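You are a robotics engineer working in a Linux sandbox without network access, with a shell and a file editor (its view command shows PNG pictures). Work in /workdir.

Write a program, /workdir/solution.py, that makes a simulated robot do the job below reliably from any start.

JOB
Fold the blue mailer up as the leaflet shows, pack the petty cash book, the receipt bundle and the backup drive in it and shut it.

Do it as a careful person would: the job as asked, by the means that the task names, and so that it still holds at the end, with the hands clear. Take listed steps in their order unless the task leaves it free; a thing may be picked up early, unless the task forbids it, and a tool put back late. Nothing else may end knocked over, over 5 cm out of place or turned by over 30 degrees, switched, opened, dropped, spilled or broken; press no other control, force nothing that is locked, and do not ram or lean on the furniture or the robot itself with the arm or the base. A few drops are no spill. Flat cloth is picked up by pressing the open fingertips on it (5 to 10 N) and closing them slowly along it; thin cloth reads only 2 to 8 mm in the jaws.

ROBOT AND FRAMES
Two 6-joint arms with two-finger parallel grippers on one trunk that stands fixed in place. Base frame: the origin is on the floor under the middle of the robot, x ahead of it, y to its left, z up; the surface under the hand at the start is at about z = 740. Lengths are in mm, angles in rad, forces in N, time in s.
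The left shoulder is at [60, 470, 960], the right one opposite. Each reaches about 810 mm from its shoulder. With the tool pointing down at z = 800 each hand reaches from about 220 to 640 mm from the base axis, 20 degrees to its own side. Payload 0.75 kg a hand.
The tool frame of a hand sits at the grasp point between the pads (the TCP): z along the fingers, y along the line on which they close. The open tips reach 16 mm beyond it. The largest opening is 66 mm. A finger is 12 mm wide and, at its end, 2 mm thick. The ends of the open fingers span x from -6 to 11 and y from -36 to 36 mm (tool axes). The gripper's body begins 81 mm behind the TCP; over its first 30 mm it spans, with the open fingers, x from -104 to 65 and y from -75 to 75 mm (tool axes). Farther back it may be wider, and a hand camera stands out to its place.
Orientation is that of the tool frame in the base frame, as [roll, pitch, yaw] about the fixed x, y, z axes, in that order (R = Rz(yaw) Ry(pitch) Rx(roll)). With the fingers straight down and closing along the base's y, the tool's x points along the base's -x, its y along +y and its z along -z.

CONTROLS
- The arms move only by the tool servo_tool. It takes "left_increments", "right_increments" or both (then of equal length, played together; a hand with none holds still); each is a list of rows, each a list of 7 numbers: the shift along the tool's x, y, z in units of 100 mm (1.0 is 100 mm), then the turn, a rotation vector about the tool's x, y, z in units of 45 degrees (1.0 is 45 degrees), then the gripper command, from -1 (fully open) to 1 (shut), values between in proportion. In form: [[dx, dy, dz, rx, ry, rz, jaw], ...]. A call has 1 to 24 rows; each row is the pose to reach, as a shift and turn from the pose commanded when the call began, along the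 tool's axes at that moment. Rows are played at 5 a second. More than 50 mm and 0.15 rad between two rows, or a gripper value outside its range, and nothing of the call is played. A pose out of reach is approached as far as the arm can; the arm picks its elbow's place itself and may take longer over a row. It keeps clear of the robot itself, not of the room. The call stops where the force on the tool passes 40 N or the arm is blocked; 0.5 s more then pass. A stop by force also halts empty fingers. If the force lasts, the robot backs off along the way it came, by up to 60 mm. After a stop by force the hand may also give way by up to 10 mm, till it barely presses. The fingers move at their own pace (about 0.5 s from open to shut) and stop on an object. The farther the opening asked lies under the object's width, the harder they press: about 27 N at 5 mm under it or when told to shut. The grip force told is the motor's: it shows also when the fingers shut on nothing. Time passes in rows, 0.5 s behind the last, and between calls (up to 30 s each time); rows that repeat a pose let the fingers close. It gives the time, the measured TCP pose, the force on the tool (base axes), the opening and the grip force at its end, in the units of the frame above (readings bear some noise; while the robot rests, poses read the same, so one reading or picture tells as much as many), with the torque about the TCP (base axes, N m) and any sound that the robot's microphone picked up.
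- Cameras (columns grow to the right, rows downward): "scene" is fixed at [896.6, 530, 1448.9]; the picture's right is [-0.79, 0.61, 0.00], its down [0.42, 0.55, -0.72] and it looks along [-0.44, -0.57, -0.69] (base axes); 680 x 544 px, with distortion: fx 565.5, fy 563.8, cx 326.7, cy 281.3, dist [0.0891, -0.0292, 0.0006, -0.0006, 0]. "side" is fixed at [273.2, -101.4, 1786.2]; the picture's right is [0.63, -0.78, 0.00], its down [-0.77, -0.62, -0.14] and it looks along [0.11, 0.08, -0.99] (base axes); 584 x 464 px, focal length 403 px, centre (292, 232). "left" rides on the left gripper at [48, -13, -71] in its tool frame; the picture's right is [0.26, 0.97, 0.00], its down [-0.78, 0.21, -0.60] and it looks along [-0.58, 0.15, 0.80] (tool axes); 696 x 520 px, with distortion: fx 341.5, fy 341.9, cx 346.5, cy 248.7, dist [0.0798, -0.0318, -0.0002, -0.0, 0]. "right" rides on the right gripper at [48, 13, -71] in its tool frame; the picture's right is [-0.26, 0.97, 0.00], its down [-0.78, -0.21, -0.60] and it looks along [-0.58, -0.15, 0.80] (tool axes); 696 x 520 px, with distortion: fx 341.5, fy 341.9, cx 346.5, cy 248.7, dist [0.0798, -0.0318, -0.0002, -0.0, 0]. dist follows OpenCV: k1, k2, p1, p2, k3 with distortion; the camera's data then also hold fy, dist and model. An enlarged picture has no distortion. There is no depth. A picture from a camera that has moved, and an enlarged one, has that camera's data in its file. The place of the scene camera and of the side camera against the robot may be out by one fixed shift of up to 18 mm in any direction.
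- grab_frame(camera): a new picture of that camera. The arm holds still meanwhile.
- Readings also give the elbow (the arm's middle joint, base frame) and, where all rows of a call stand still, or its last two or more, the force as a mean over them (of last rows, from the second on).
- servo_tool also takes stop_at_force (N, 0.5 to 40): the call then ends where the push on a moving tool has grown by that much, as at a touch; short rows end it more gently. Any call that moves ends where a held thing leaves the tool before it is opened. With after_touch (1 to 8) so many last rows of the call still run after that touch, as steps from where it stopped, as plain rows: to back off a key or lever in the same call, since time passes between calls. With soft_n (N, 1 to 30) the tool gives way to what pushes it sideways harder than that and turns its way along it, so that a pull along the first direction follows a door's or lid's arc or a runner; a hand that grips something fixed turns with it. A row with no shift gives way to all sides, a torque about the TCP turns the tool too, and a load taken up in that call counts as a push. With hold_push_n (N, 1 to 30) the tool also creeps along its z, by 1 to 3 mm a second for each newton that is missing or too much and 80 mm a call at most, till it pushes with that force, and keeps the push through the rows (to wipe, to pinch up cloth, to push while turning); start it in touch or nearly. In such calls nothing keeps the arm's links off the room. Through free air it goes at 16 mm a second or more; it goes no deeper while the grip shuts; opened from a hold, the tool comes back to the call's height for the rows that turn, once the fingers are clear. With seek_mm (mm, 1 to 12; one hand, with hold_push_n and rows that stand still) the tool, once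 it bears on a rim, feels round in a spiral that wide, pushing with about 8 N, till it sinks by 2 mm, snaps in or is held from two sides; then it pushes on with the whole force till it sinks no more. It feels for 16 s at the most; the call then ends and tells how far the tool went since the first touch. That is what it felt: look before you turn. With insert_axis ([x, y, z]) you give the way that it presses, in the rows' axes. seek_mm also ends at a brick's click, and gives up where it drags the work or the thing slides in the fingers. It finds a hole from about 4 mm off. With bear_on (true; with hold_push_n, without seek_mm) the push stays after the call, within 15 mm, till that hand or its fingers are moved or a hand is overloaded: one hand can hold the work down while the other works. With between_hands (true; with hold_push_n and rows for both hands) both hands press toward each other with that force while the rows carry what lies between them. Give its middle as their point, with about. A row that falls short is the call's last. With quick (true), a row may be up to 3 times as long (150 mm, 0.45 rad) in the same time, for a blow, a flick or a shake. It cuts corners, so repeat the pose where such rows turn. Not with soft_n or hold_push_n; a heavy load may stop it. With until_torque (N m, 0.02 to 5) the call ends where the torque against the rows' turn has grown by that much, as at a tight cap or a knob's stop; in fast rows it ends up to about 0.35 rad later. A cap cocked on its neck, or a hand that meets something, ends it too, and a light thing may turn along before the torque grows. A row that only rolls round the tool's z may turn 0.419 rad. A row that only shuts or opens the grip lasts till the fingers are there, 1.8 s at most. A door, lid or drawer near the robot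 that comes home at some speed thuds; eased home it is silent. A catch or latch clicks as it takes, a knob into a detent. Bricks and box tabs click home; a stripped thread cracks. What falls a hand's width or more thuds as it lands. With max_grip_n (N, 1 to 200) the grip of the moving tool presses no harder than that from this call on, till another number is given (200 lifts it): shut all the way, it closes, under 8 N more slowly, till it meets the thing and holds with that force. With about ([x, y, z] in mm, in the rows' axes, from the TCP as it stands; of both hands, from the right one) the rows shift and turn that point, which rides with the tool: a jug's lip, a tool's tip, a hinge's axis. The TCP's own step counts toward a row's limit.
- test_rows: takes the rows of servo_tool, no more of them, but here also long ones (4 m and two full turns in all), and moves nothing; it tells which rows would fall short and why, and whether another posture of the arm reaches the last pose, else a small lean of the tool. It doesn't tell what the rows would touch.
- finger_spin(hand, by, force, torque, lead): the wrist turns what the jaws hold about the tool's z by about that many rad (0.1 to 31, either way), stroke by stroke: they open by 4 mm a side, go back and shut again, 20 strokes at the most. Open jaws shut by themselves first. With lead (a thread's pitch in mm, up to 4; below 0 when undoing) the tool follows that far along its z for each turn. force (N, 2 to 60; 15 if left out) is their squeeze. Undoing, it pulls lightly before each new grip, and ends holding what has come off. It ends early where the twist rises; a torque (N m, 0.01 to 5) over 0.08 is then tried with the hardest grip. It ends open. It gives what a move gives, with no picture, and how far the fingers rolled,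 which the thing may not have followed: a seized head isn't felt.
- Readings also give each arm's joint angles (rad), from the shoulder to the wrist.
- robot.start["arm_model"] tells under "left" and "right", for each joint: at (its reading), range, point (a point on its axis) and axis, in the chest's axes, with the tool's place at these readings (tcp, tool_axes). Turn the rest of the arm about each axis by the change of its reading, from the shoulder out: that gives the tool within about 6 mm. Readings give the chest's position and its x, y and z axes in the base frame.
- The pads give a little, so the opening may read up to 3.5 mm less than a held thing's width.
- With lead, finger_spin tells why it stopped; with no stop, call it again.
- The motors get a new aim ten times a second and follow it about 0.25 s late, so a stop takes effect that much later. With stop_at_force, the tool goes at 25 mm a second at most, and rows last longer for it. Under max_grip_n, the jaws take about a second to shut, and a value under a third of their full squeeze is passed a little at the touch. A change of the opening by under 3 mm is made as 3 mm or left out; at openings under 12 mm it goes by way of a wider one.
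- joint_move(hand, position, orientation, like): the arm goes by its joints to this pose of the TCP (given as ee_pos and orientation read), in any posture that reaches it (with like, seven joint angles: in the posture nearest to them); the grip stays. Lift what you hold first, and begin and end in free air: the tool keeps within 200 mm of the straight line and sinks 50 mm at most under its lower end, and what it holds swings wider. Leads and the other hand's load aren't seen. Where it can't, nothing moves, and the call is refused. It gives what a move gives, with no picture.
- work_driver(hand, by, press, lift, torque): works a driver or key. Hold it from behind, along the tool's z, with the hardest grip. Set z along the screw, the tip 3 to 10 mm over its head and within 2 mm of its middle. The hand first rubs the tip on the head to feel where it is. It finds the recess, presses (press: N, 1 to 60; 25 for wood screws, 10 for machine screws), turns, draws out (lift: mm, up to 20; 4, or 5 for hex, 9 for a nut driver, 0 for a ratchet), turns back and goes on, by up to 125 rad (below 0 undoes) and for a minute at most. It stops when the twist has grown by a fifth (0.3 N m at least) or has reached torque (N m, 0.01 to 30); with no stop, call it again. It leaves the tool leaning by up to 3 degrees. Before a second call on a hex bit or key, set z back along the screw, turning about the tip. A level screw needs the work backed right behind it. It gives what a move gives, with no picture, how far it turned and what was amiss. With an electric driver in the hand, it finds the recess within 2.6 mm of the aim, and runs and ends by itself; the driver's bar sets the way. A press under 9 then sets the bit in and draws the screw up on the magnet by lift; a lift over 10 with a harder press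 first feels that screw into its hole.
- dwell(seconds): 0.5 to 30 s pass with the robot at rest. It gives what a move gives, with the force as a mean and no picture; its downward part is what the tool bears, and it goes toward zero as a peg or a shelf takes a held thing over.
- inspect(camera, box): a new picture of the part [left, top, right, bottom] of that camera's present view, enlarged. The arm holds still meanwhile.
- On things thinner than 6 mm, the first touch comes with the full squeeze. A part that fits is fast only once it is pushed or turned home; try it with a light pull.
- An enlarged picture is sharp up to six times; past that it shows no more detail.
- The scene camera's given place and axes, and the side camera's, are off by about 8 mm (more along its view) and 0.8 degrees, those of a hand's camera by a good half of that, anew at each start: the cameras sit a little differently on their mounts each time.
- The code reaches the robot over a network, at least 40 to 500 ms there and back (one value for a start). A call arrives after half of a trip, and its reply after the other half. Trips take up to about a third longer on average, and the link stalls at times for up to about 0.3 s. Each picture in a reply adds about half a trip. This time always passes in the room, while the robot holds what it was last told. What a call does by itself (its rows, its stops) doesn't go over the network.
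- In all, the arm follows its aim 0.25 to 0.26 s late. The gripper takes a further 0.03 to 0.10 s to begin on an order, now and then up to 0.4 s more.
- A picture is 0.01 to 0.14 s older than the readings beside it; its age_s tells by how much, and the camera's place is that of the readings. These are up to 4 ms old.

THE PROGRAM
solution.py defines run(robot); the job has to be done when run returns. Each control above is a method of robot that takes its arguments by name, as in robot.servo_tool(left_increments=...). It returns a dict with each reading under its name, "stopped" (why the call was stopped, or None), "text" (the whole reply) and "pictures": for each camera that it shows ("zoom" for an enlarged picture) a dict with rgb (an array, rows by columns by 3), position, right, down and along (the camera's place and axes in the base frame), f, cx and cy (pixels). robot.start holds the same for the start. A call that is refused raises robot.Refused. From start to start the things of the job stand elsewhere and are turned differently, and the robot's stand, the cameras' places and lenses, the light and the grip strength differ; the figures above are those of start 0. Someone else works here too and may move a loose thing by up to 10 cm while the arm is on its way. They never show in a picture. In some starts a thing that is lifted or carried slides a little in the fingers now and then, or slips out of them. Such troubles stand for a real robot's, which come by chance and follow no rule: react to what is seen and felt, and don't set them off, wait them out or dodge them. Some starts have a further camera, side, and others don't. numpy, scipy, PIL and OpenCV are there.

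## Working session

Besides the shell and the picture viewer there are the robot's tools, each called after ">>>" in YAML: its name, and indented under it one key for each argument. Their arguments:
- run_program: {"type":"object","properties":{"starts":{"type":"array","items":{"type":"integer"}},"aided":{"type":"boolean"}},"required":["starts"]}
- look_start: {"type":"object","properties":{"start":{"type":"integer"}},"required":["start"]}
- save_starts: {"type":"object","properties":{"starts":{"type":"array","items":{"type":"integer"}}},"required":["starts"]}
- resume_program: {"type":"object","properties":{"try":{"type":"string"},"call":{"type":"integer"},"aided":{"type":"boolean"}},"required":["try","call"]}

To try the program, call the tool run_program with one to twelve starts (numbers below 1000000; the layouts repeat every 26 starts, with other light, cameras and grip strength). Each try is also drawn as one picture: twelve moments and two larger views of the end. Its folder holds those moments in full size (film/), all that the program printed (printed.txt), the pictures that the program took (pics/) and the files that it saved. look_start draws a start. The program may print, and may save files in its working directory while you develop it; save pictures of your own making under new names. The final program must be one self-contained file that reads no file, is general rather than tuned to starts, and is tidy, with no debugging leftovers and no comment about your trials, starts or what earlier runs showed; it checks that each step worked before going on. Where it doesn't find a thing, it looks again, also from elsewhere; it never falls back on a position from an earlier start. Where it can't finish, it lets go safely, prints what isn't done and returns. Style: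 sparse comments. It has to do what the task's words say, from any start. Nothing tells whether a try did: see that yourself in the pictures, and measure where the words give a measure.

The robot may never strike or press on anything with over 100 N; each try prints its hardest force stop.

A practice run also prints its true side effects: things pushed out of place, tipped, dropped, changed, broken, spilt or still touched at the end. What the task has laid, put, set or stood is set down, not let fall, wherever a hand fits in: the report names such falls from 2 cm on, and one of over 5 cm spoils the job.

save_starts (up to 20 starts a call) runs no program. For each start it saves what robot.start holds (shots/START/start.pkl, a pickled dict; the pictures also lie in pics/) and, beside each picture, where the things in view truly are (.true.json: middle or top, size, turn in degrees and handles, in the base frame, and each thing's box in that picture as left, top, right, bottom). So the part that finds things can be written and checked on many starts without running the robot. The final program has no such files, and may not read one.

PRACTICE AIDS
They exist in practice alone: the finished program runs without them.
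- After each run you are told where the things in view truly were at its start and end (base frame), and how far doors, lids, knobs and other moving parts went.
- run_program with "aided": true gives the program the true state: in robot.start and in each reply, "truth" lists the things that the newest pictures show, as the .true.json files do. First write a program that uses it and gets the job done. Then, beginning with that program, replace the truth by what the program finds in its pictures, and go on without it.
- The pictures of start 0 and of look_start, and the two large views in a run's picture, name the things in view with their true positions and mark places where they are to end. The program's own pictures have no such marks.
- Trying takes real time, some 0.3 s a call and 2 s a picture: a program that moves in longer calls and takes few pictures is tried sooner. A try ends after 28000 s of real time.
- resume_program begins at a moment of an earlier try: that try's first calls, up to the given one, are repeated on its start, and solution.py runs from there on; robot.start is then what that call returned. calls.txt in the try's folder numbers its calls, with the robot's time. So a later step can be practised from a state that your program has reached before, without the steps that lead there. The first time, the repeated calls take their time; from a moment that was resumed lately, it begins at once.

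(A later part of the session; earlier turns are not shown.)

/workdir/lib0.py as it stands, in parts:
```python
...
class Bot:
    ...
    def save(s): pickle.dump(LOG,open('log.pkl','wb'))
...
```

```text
truly, parts that move: blue mailer left back ear turns from 90 (shut) to 0 (open) degrees: 0 at the start, -30.4 to 147.3 on the way, 89.6 at the end; blue mailer back wall turns from 90 (shut) to 0 (open) degrees: -0 at the start, -0 to 148.9 on the way, 91.1 at the end; blue mailer left outer wall turns from 90 (shut) to 0 (open) degrees: 0 at the start, -0.2 to 90.4 on the way, 89.6 at the end; blue mailer left wall top turns from 90 (shut) to 0 (open) degrees: 0 at the start, -0.3 to 98.4 on the way, 93.6 at the end; blue mailer left inner wall turns from 90 (shut) to 0 (open) degrees: 0 at the start, 0 to 112.4 on the way, 85.8 at the end; blue mailer left lid wing turns from 90 (shut) to 0 (open) degrees: 0 at the start, -18.1 to 154.4 on the way, 91.3 at the end; blue mailer left front ear turns from 90 (shut) to 0 (open) degrees: -0 at the start, -52.3 to 146.4 on the way, 89.6 at the end; blue mailer front wall turns from 90 (shut) to 0 (open) degrees: 0 at the start, 0 to 153.4 on the way, 89.3 at the end
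The mailer is folded, packed and shut.

start 25: the program ran to its end; ended at 1115 s after 654 calls; force stops 0; side effects: none; picture: runs/071_start25/film.png
truly, at the start (base frame, mm): blue mailer middle [317.0, -8.0, 741.0], turned -90.0 degrees; petty cash book middle [613.0, -255.0, 748.0], turned 46.0 degrees; blue mailer inside top [321.0, -8.0, 743.0], turned -90.0 degrees; receipt bundle middle [452.0, -346.0, 748.0], turned 42.0 degrees; backup drive middle [583.0, 279.0, 748.0], turned 26.0 degrees; blue mailer left outer wall middle [317.0, 135.0, 741.0], turned to 0.0 degrees (shut 90.0, open 0.0); blue mailer left wall top middle [317.0, 173.0, 741.0], turned to 0.0 degrees (shut 90.0, open 0.0); blue mailer left back ear middle [417.0, 127.0, 741.0], turned to 0.0 degrees (shut 90.0, open 0.0); blue mailer left inner wall middle [318.0, 210.0, 741.0], turned to 0.0 degrees (shut 90.0, open 0.0); blue mailer left front ear middle [218.0, 127.0, 741.0], turned to -0.0 degrees (shut 90.0, open 0.0); blue mailer right inner wall middle [316.0, -226.0, 741.0], turned to 0.0 degrees (shut 90.0, open 0.0); blue mailer back wall middle [418.0, -8.0, 741.0], turned to -0.0 degrees (shut 90.0, open 0.0); blue mailer right wall top middle [317.0, -189.0, 741.0], turned to 0.0 degrees (shut 90.0, open 0.0); blue mailer right outer wall middle [317.0, -151.0, 741.0], turned to 0.0 degrees (shut 90.0, open 0.0); blue mailer front wall middle [216.0, -7.0, 741.0], turned to 0.0 degrees (shut 90.0, open 0.0); blue mailer left lid wing middle [519.0, 115.0, 741.0], turned to 0.0 degrees (shut 90.0, open 0.0)
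truly, at the end (base frame, mm): blue mailer middle [390.0, 5.0, 741.0], turned -90.0 degrees; petty cash book middle [380.0, -10.0, 751.0], turned -1.0 degrees; blue mailer inside top [394.0, 5.0, 743.0], turned -90.0 degrees; receipt bundle middle [380.0, -10.0, 766.0], turned -1.0 degrees; backup drive middle [377.0, 7.0, 781.0], turned 0.0 degrees; blue mailer right wall top middle [389.0, -100.0, 810.0], turned to 93.9 degrees (shut 90.0, open 0.0); blue mailer left wall top middle [391.0, 110.0, 810.0], turned to 94.7 degrees (shut 90.0, open 0.0); blue mailer left front ear middle [354.0, 110.0, 775.0], turned to 89.6 degrees (shut 90.0, open 0.0); blue mailer right front ear middle [352.0, -100.0, 775.0], turned to 89.6 degrees (shut 90.0, open 0.0); blue mailer left lid wing middle [391.0, 101.0, 782.0], turned to 91.8 degrees (shut 90.0, open 0.0); blue mailer right lid wing middle [389.0, -91.0, 782.0], turned to 91.9 degrees (shut 90.0, open 0.0); blue mailer right outer wall middle [389.0, -104.0, 776.0], turned to 89.6 degrees (shut 90.0, open 0.0); blue mailer left outer wall middle [391.0, 113.0, 776.0], turned to 89.6 degrees (shut 90.0, open 0.0); blue mailer right inner wall middle [389.0, -96.0, 776.0], turned to 85.5 degrees (shut 90.0, open 0.0); blue mailer left inner wall middle [391.0, 106.0, 776.0], turned to 84.7 degrees (shut 90.0, open 0.0); blue mailer right back ear middle [425.0, -100.0, 774.0], turned to 89.6 degrees (shut 90.0, open 0.0)
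truly, parts that move: blue mailer left outer wall turns from 90 (shut) to 0 (open) degrees: 0 at the start, 0 to 90.4 on the way, 89.6 at the end; blue mailer left wall top turns from 90 (shut) to 0 (open) degrees: 0 at the start, 0 to 99.2 on the way, 94.7 at the end; blue mailer left back ear turns from 90 (shut) to 0 (open) degrees: 0 at the start, -33.4 to 146.1 on the way, 89.6 at the end; blue mailer left inner wall turns from 90 (shut) to 0 (open) degrees: 0 at the start, 0 to 110.2 on the way, 84.7 at the end; blue mailer left front ear turns from 90 (shut) to 0 (open) degrees: -0 at the start, -49.7 to 143.5 on the way, 89.6 at the end; blue mailer right inner wall turns from 90 (shut) to 0 (open) degrees: 0 at the start, 0 to 110.1 on the way, 85.5 at the end; blue mailer back wall turns from 90 (shut) to 0 (open) degrees: -0 at the start, -0 to 149.7 on the way, 90.9 at the end; blue mailer right wall top turns from 90 (shut) to 0 (open) degrees: 0 at the start, 0 to 99.5 on the way, 93.9 at the end
The mailer is folded, packed and shut.
```

```bash
cd /workdir; cp solution.py tmp/final_b7_passed.py; cp -r src src_v6; ls runs/071_start1/film | head -30; python3 -c "
import cv2; print(cv2.imread('runs/071_start1/film.png').shape)"
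```

```text
00_0s.png
01_54s.png
02_82s.png
03_131s.png
04_215s.png
05_341s.png
06_471s.png
07_650s.png
08_813s.png
09_1022s.png
10_1209s.png
11_1455s.png
(1000, 1280, 3)
```

View /workdir/runs/071_start1/film.png

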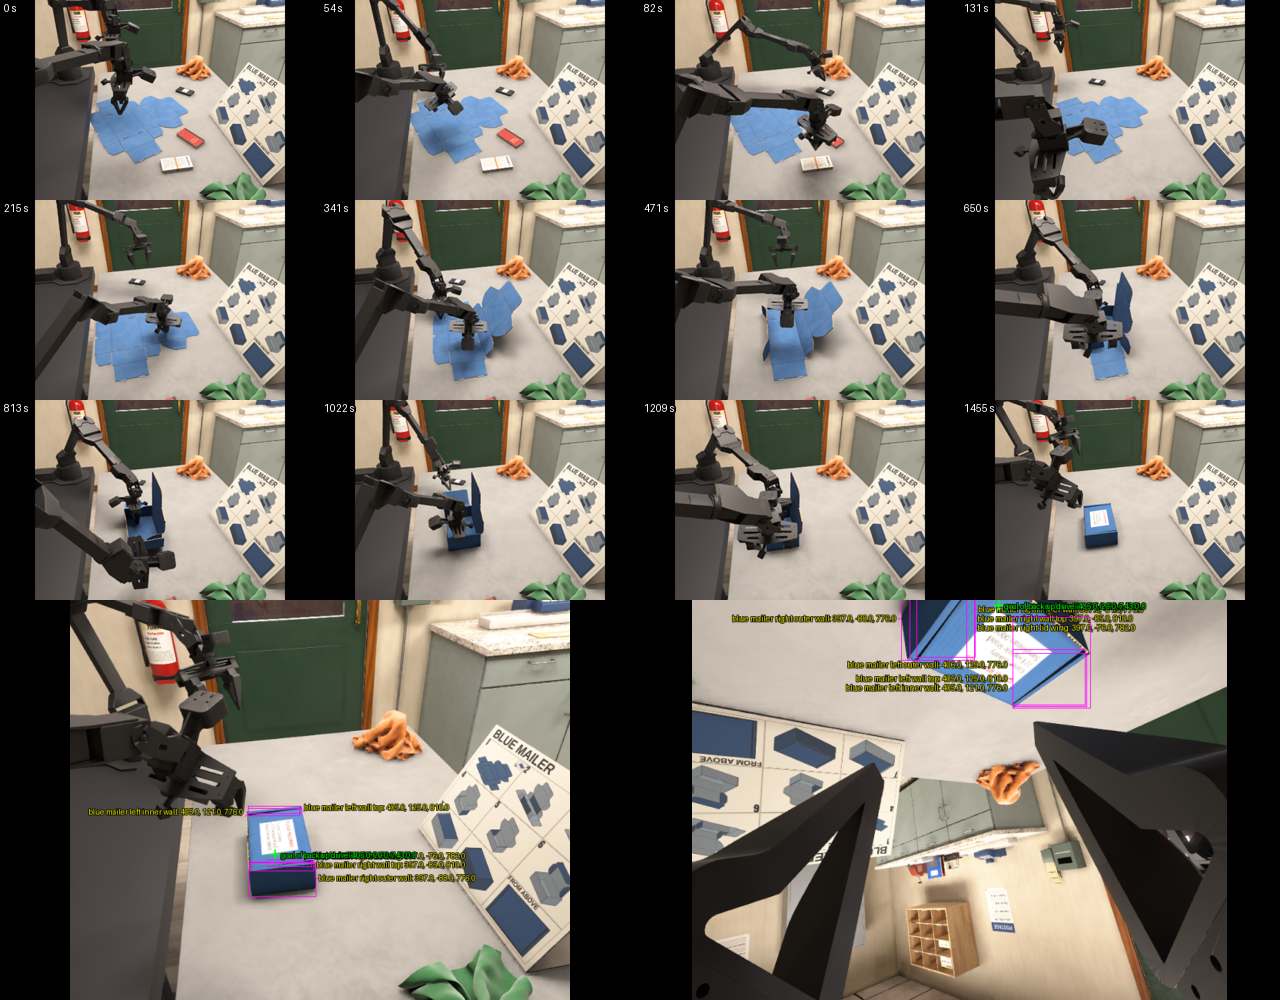

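```bash
cd /workdir; cmp solution.py tmp/final_b7_passed.py && echo same; wc -l solution.py; ls -d runs/071_*; ls runs/071_start5 runs/071_start5/film; grep -n "open(\|np.load\|pickle\|imwrite\|truth" solution.py | head; grep -c "#" solution.py
```

```text
same
1852 solution.py
runs/071_start1
runs/071_start10
runs/071_start20
runs/071_start21
runs/071_start22
runs/071_start23
runs/071_start24
runs/071_start25
runs/071_start5
runs/071_start6
runs/071_start7
runs/071_start9
runs/071_start5:
calls.txt
film
film.png
pics
printed.txt
solution.py

runs/071_start5/film:
00_0s.png
01_43s.png
02_81s.png
03_120s.png
04_171s.png
05_279s.png
06_393s.png
07_611s.png
08_722s.png
09_854s.png
10_1054s.png
11_1210s.png
36
```

```bash
cd /workdir; python3 - <<'E'
from PIL import Image, ImageDraw
import glob
for s in [1,5]:
    print(Image.open(f'runs/071_start{s}/film.png').size, Image.open(sorted(glob.glob(f'runs/071_start{s}/film/11_*'))[0]).size)
E
ls runs/071_start5/pics | tail -8; for s in 1 5 6 7 9 10 20 21 22 23 24 25; do echo "== $s"; tail -n 3 runs/071_start$s/printed.txt; done
```

```text
(1280, 1000) (640, 400)
(1280, 1000) (640, 400)
714_zoom.json
714_zoom.png
715_zoom.json
715_zoom.png
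716_left.json
716_left.png
717_right.json
717_right.png
== 1
Trouble with folding the tuck flap: a pose was out of reach
The mailer is folded, packed and shut.
== 5
The mailer is folded, packed and shut.
== 6
The mailer is folded, packed and shut.
== 7
The mailer is folded, packed and shut.
== 9
The mailer is folded, packed and shut.
== 10
The mailer is folded, packed and shut.
== 20
The mailer is folded, packed and shut.
== 21
The mailer is folded, packed and shut.
== 22
The mailer is folded, packed and shut.
== 23
Trouble with packing the receipt bundle: the receipt bundle slipped
The mailer is folded, packed and shut.
== 24
The mailer is folded, packed and shut.
== 25
The mailer is folded, packed and shut.
```

View /workdir/runs/071_start10/film.png

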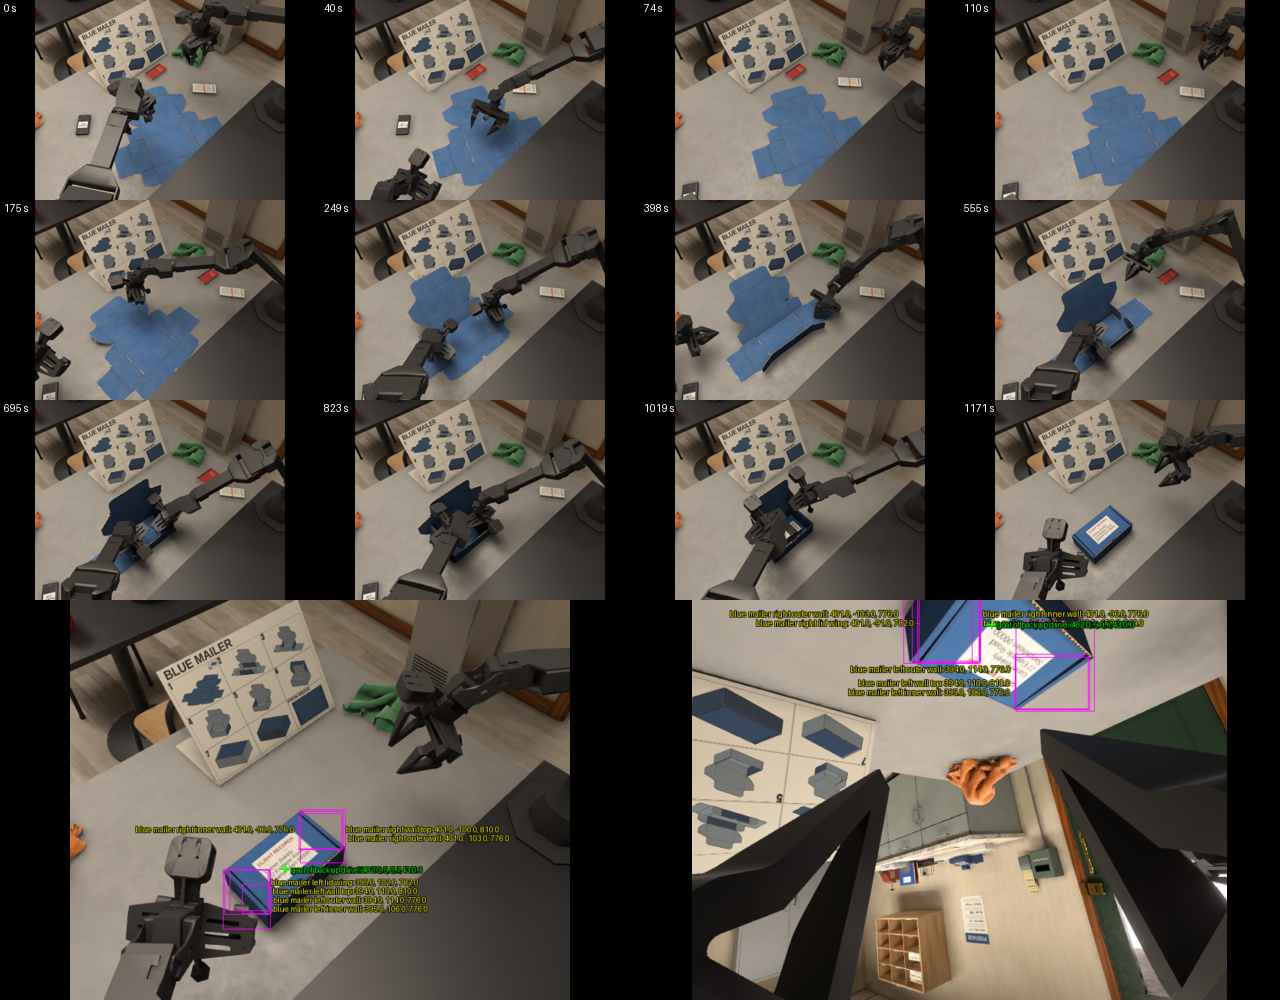

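```bash
cd /workdir; python3 - <<'E'
from PIL import Image, ImageDraw
import glob
S=[1,5,6,7,9,10,20,21,22,23,24,25]
M=Image.new('RGB',(4*440,3*400))
for i,s in enumerate(S):
    im=Image.open(sorted(glob.glob(f'runs/071_start{s}/film/11_*'))[0]).convert('RGB')
    im=im.crop((190,140,410,340)).resize((440,400),Image.LANCZOS)
    ImageDraw.Draw(im).text((5,5),str(s),fill='yellow')
    M.paste(im,((i%4)*440,(i//4)*400))
M.save('tmp/ends_071.png')
M=Image.new('RGB',(4*440,3*330))
for i,s in enumerate(S):
    fs=sorted(glob.glob(f'runs/071_start{s}/pics/*_left.png'),key=lambda p:int(p.split('/')[-1].split('_')[0]))
    im=Image.open(fs[-1]).convert('RGB').resize((440,330),Image.LANCZOS)
    ImageDraw.Draw(im).text((5,5),str(s),fill='yellow')
    M.paste(im,((i%4)*440,(i//4)*330))
M.save('tmp/ends_071_left.png')
E
```

```text
(no output)
```

View /workdir/tmp/ends_071.png

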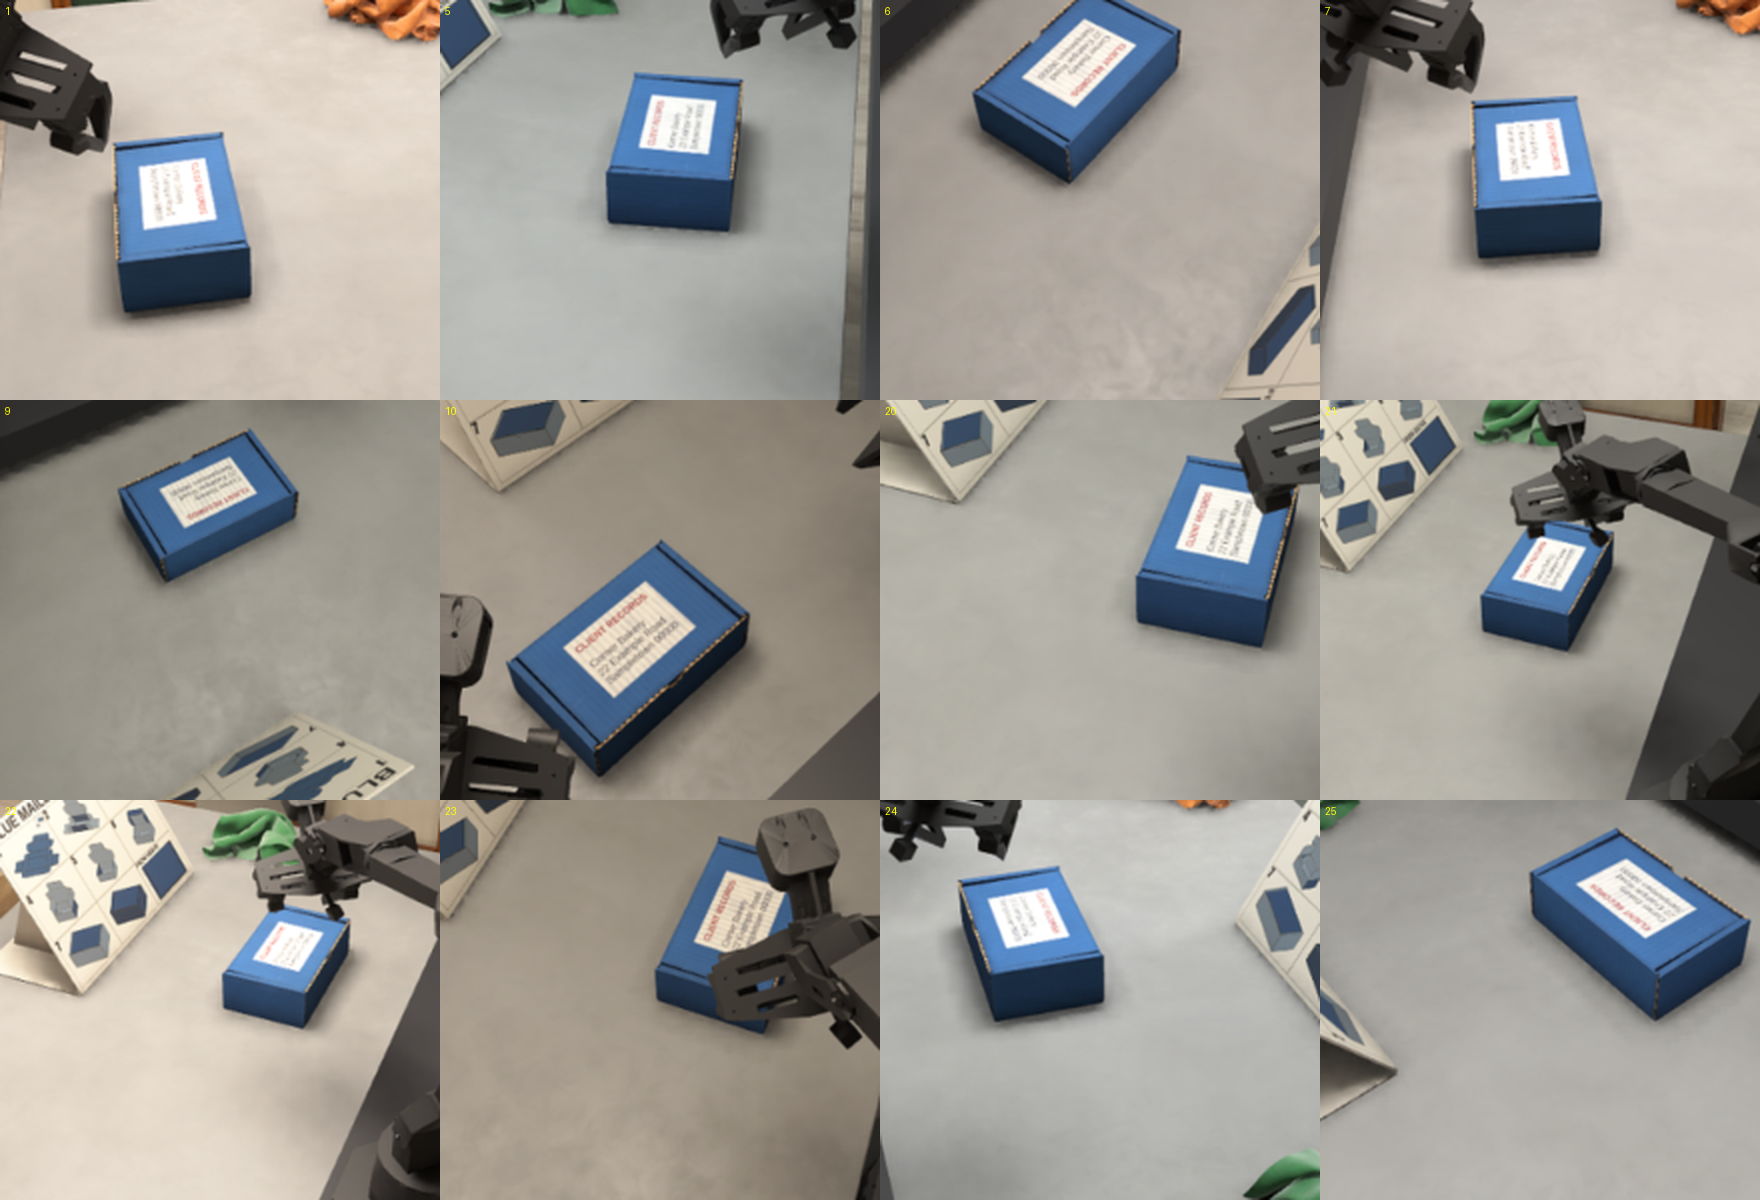

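View /workdir/tmp/ends_071_left.png

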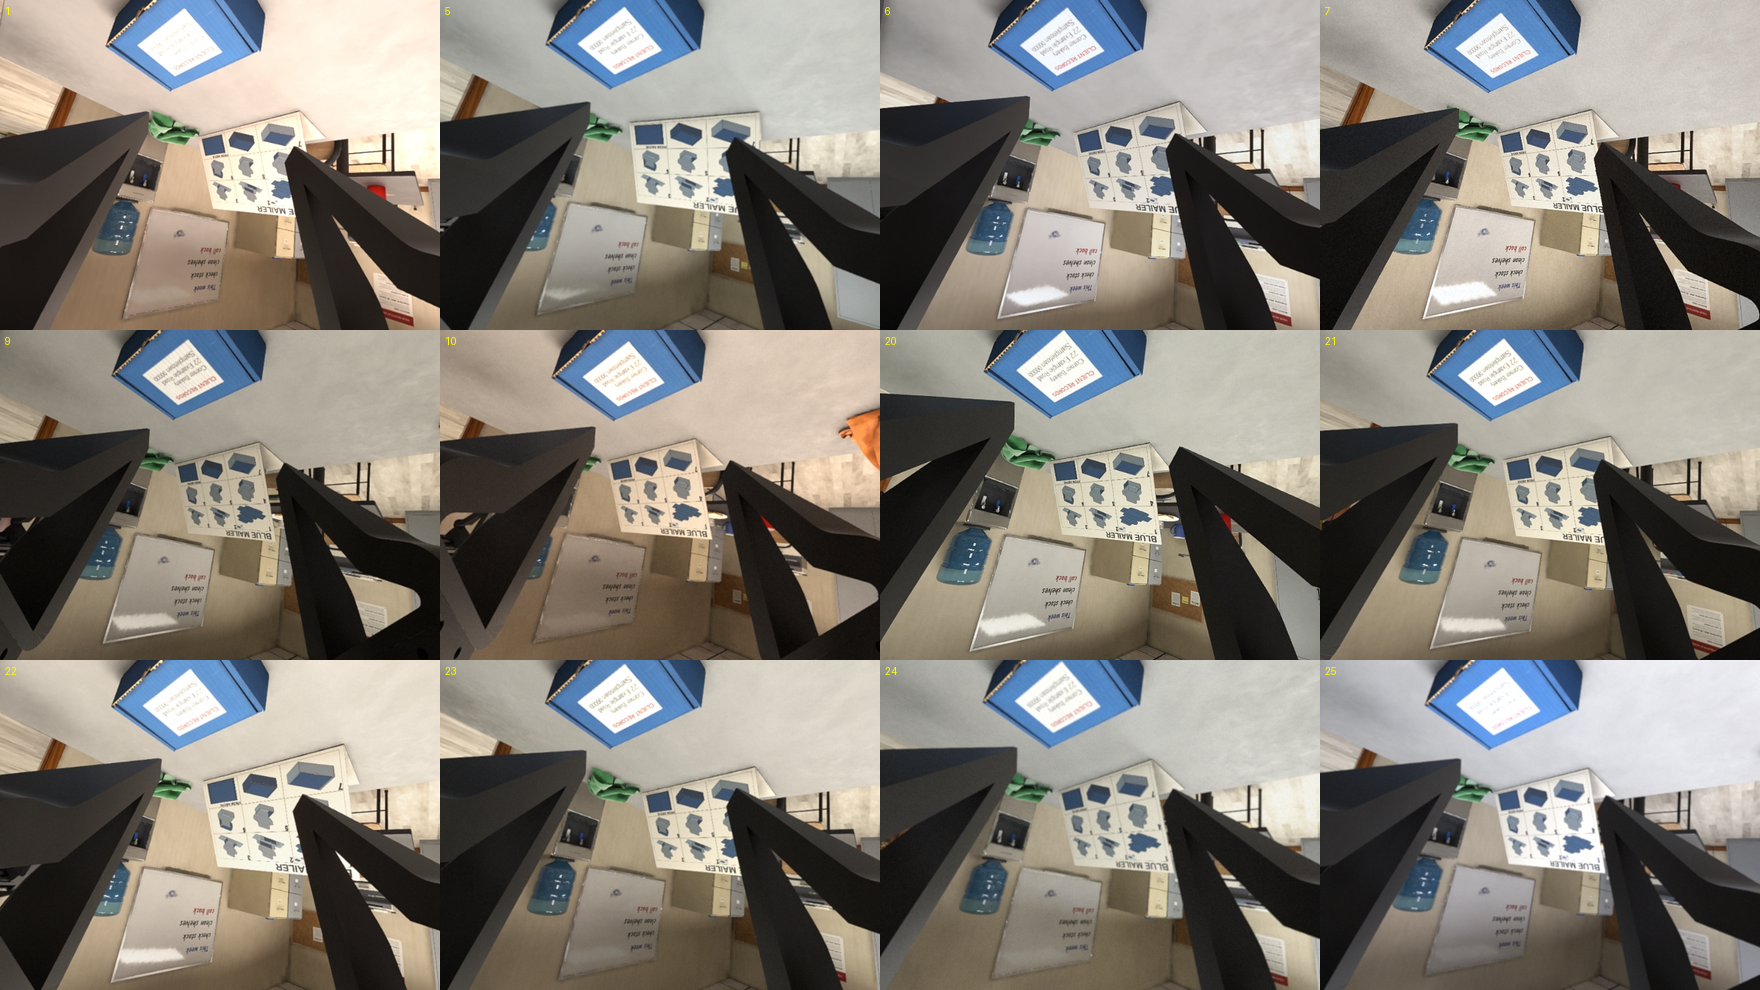

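```bash
cd /workdir; for s in 1 9 10; do echo == $s; ls runs/071_start$s/film; ls runs/071_start$s/pics | grep -E "_(side|scene)\.png" | tail -n 24 | tr '\n' ' '; echo; done; sed -n 1,6p runs/071_start1/calls.txt; cat runs/071_start1/pics/$(ls runs/071_start1/pics | grep _side.json | tail -1)
```

```text
== 1
00_0s.png
01_54s.png
02_82s.png
03_131s.png
04_215s.png
05_341s.png
06_471s.png
07_650s.png
08_813s.png
09_1022s.png
10_1209s.png
11_1455s.png
000_scene.png 000_side.png 003_scene.png 004_side.png 049_scene.png 050_side.png 053_scene.png 054_side.png 070_scene.png 071_side.png 086_scene.png 087_side.png 
== 9
00_0s.png
01_49s.png
02_79s.png
03_126s.png
04_184s.png
05_298s.png
06_415s.png
07_612s.png
08_731s.png
09_916s.png
10_1085s.png
11_1300s.png
000_scene.png 000_side.png 003_scene.png 004_side.png 047_scene.png 048_side.png 051_scene.png 052_side.png 067_scene.png 068_side.png 083_scene.png 084_side.png 
== 10
00_0s.png
01_40s.png
02_74s.png
03_110s.png
04_175s.png
05_249s.png
06_398s.png
07_555s.png
08_695s.png
09_823s.png
10_1019s.png
11_1171s.png
000_scene.png 000_side.png 003_scene.png 004_side.png 046_scene.png 047_side.png 050_scene.png 051_side.png 066_scene.png 067_side.png 080_scene.png 081_side.png 096_scene.png 097_side.png 
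1 2.4 s joint_move
2 4.9 s joint_move
3 5.4 s grab_frame
4 6.1 s grab_frame
5 8.8 s servo_tool
6 9.3 s grab_frame
{"position": [236.9, -258.8, 1768.8], "right": [0.7343, -0.6788, 0.0], "down": [-0.604, -0.6534, -0.4564], "along": [0.3098, 0.3351, -0.8898], "f": 506.8, "cx": 292.0, "cy": 232.0, "age_s": 0.094}
```

```bash
cd /workdir; python3 - <<'E'
from PIL import Image, ImageDraw
import glob
for s in [1,9,10]:
    calls={}
    for l in open(f'runs/071_start{s}/calls.txt'):
        p=l.split()
        try: calls[int(p[0])]=float(p[1])
        except Exception: pass
    T=max(calls.values())
    fs=sorted(glob.glob(f'runs/071_start{s}/pics/*.png'),key=lambda p:int(p.split('/')[-1].split('_')[0]))
    num=lambda p:int(p.split('/')[-1].split('_')[0])
    fs=[f for f in fs if 0.70*T<calls.get(num(f),0)<0.92*T]
    step=max(1,len(fs)//24+1)
    fs=fs[::step][:24]
    M=Image.new('RGB',(6*300,4*225))
    for i,f in enumerate(fs):
        im=Image.open(f).convert('RGB').resize((300,225))
        ImageDraw.Draw(im).text((4,4),f.split('/')[-1],fill='yellow')
        M.paste(im,((i%6)*300,(i//6)*225))
    M.save(f'tmp/pack_{s}.png')
E
```

```text
(no output)
```

View /workdir/tmp/pack_1.png

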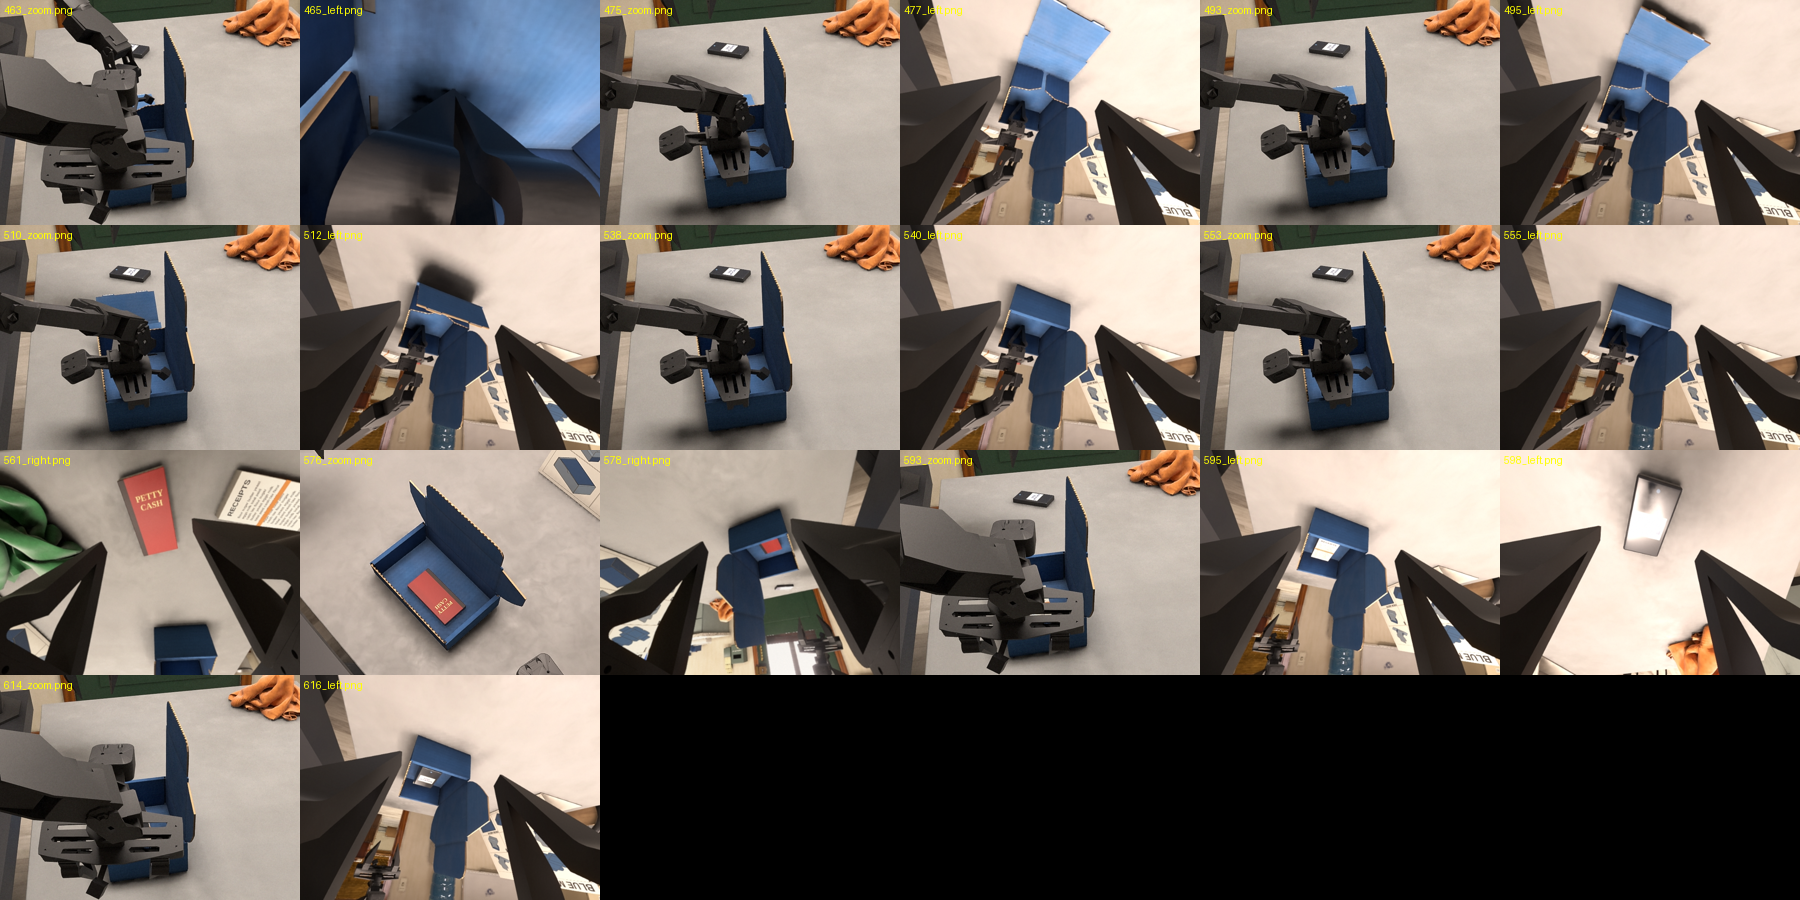

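View /workdir/tmp/pack_9.png

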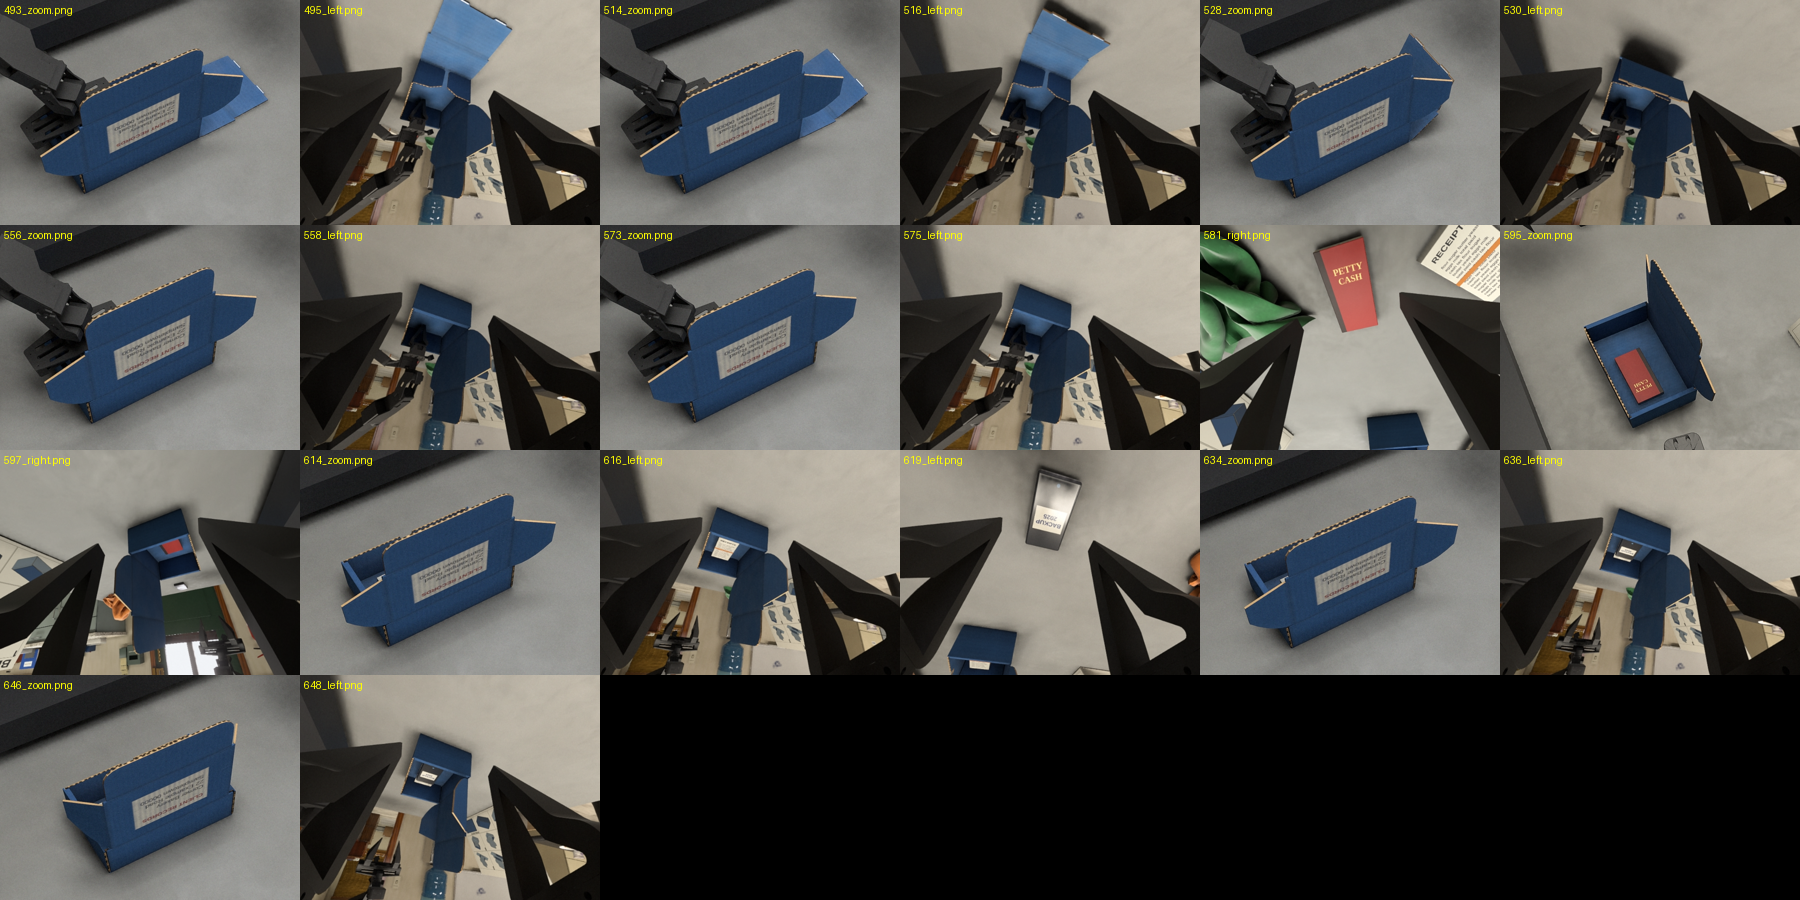

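View /workdir/tmp/pack_10.png

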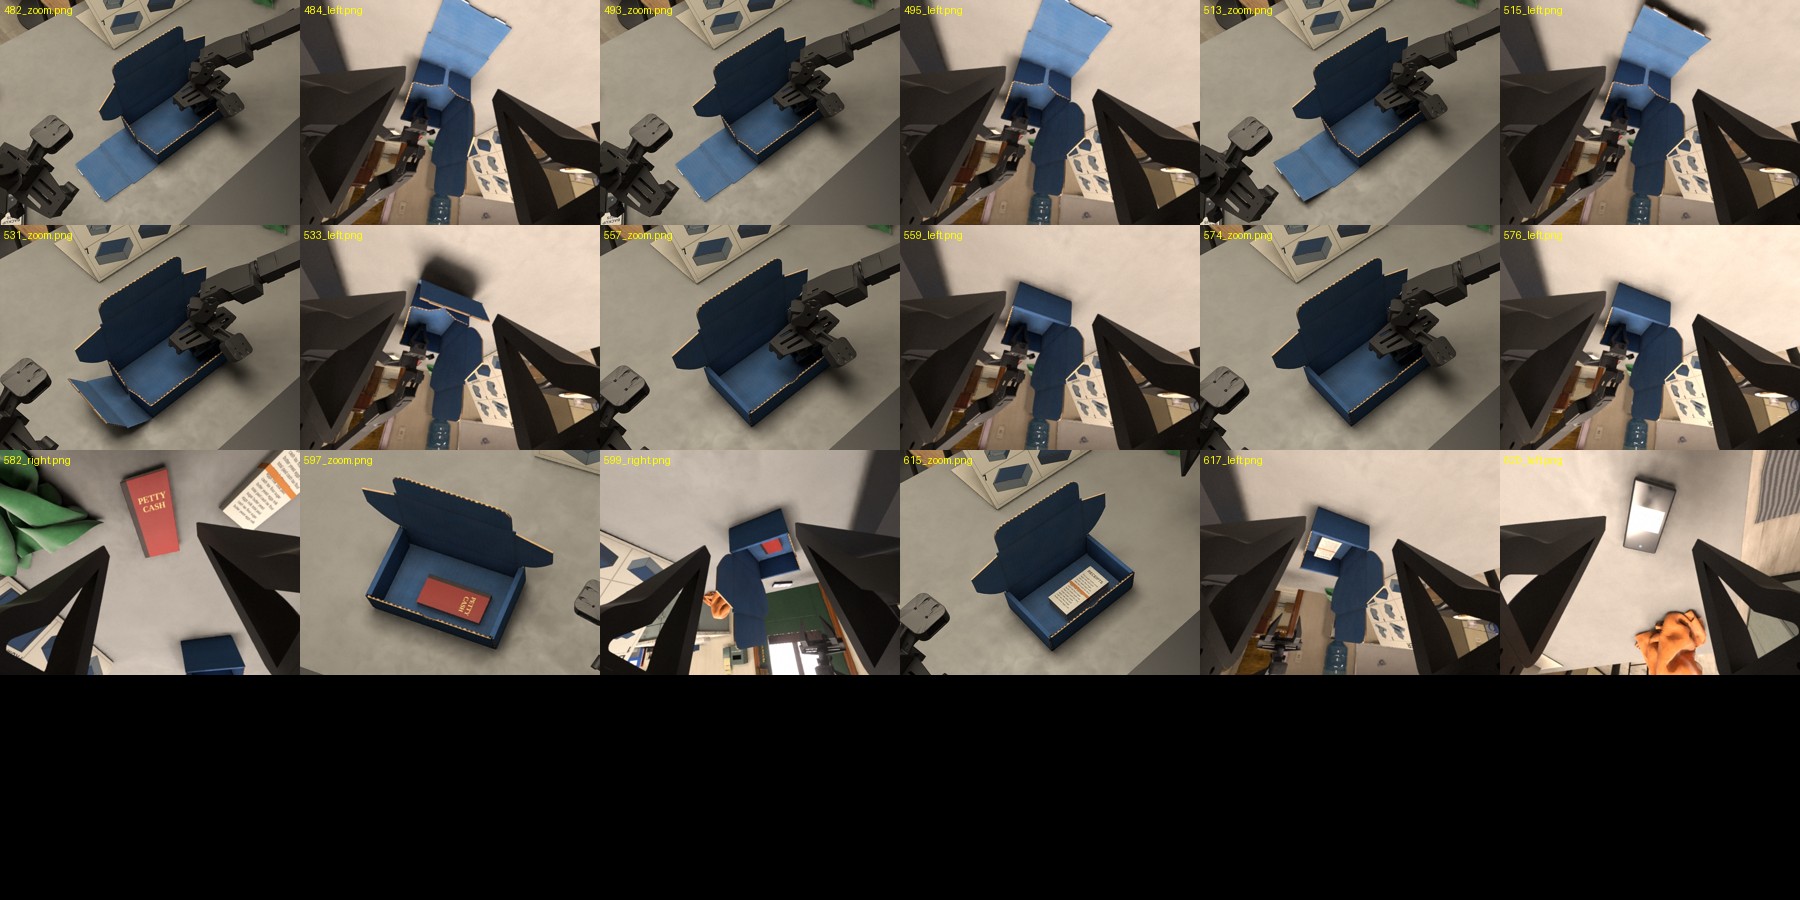

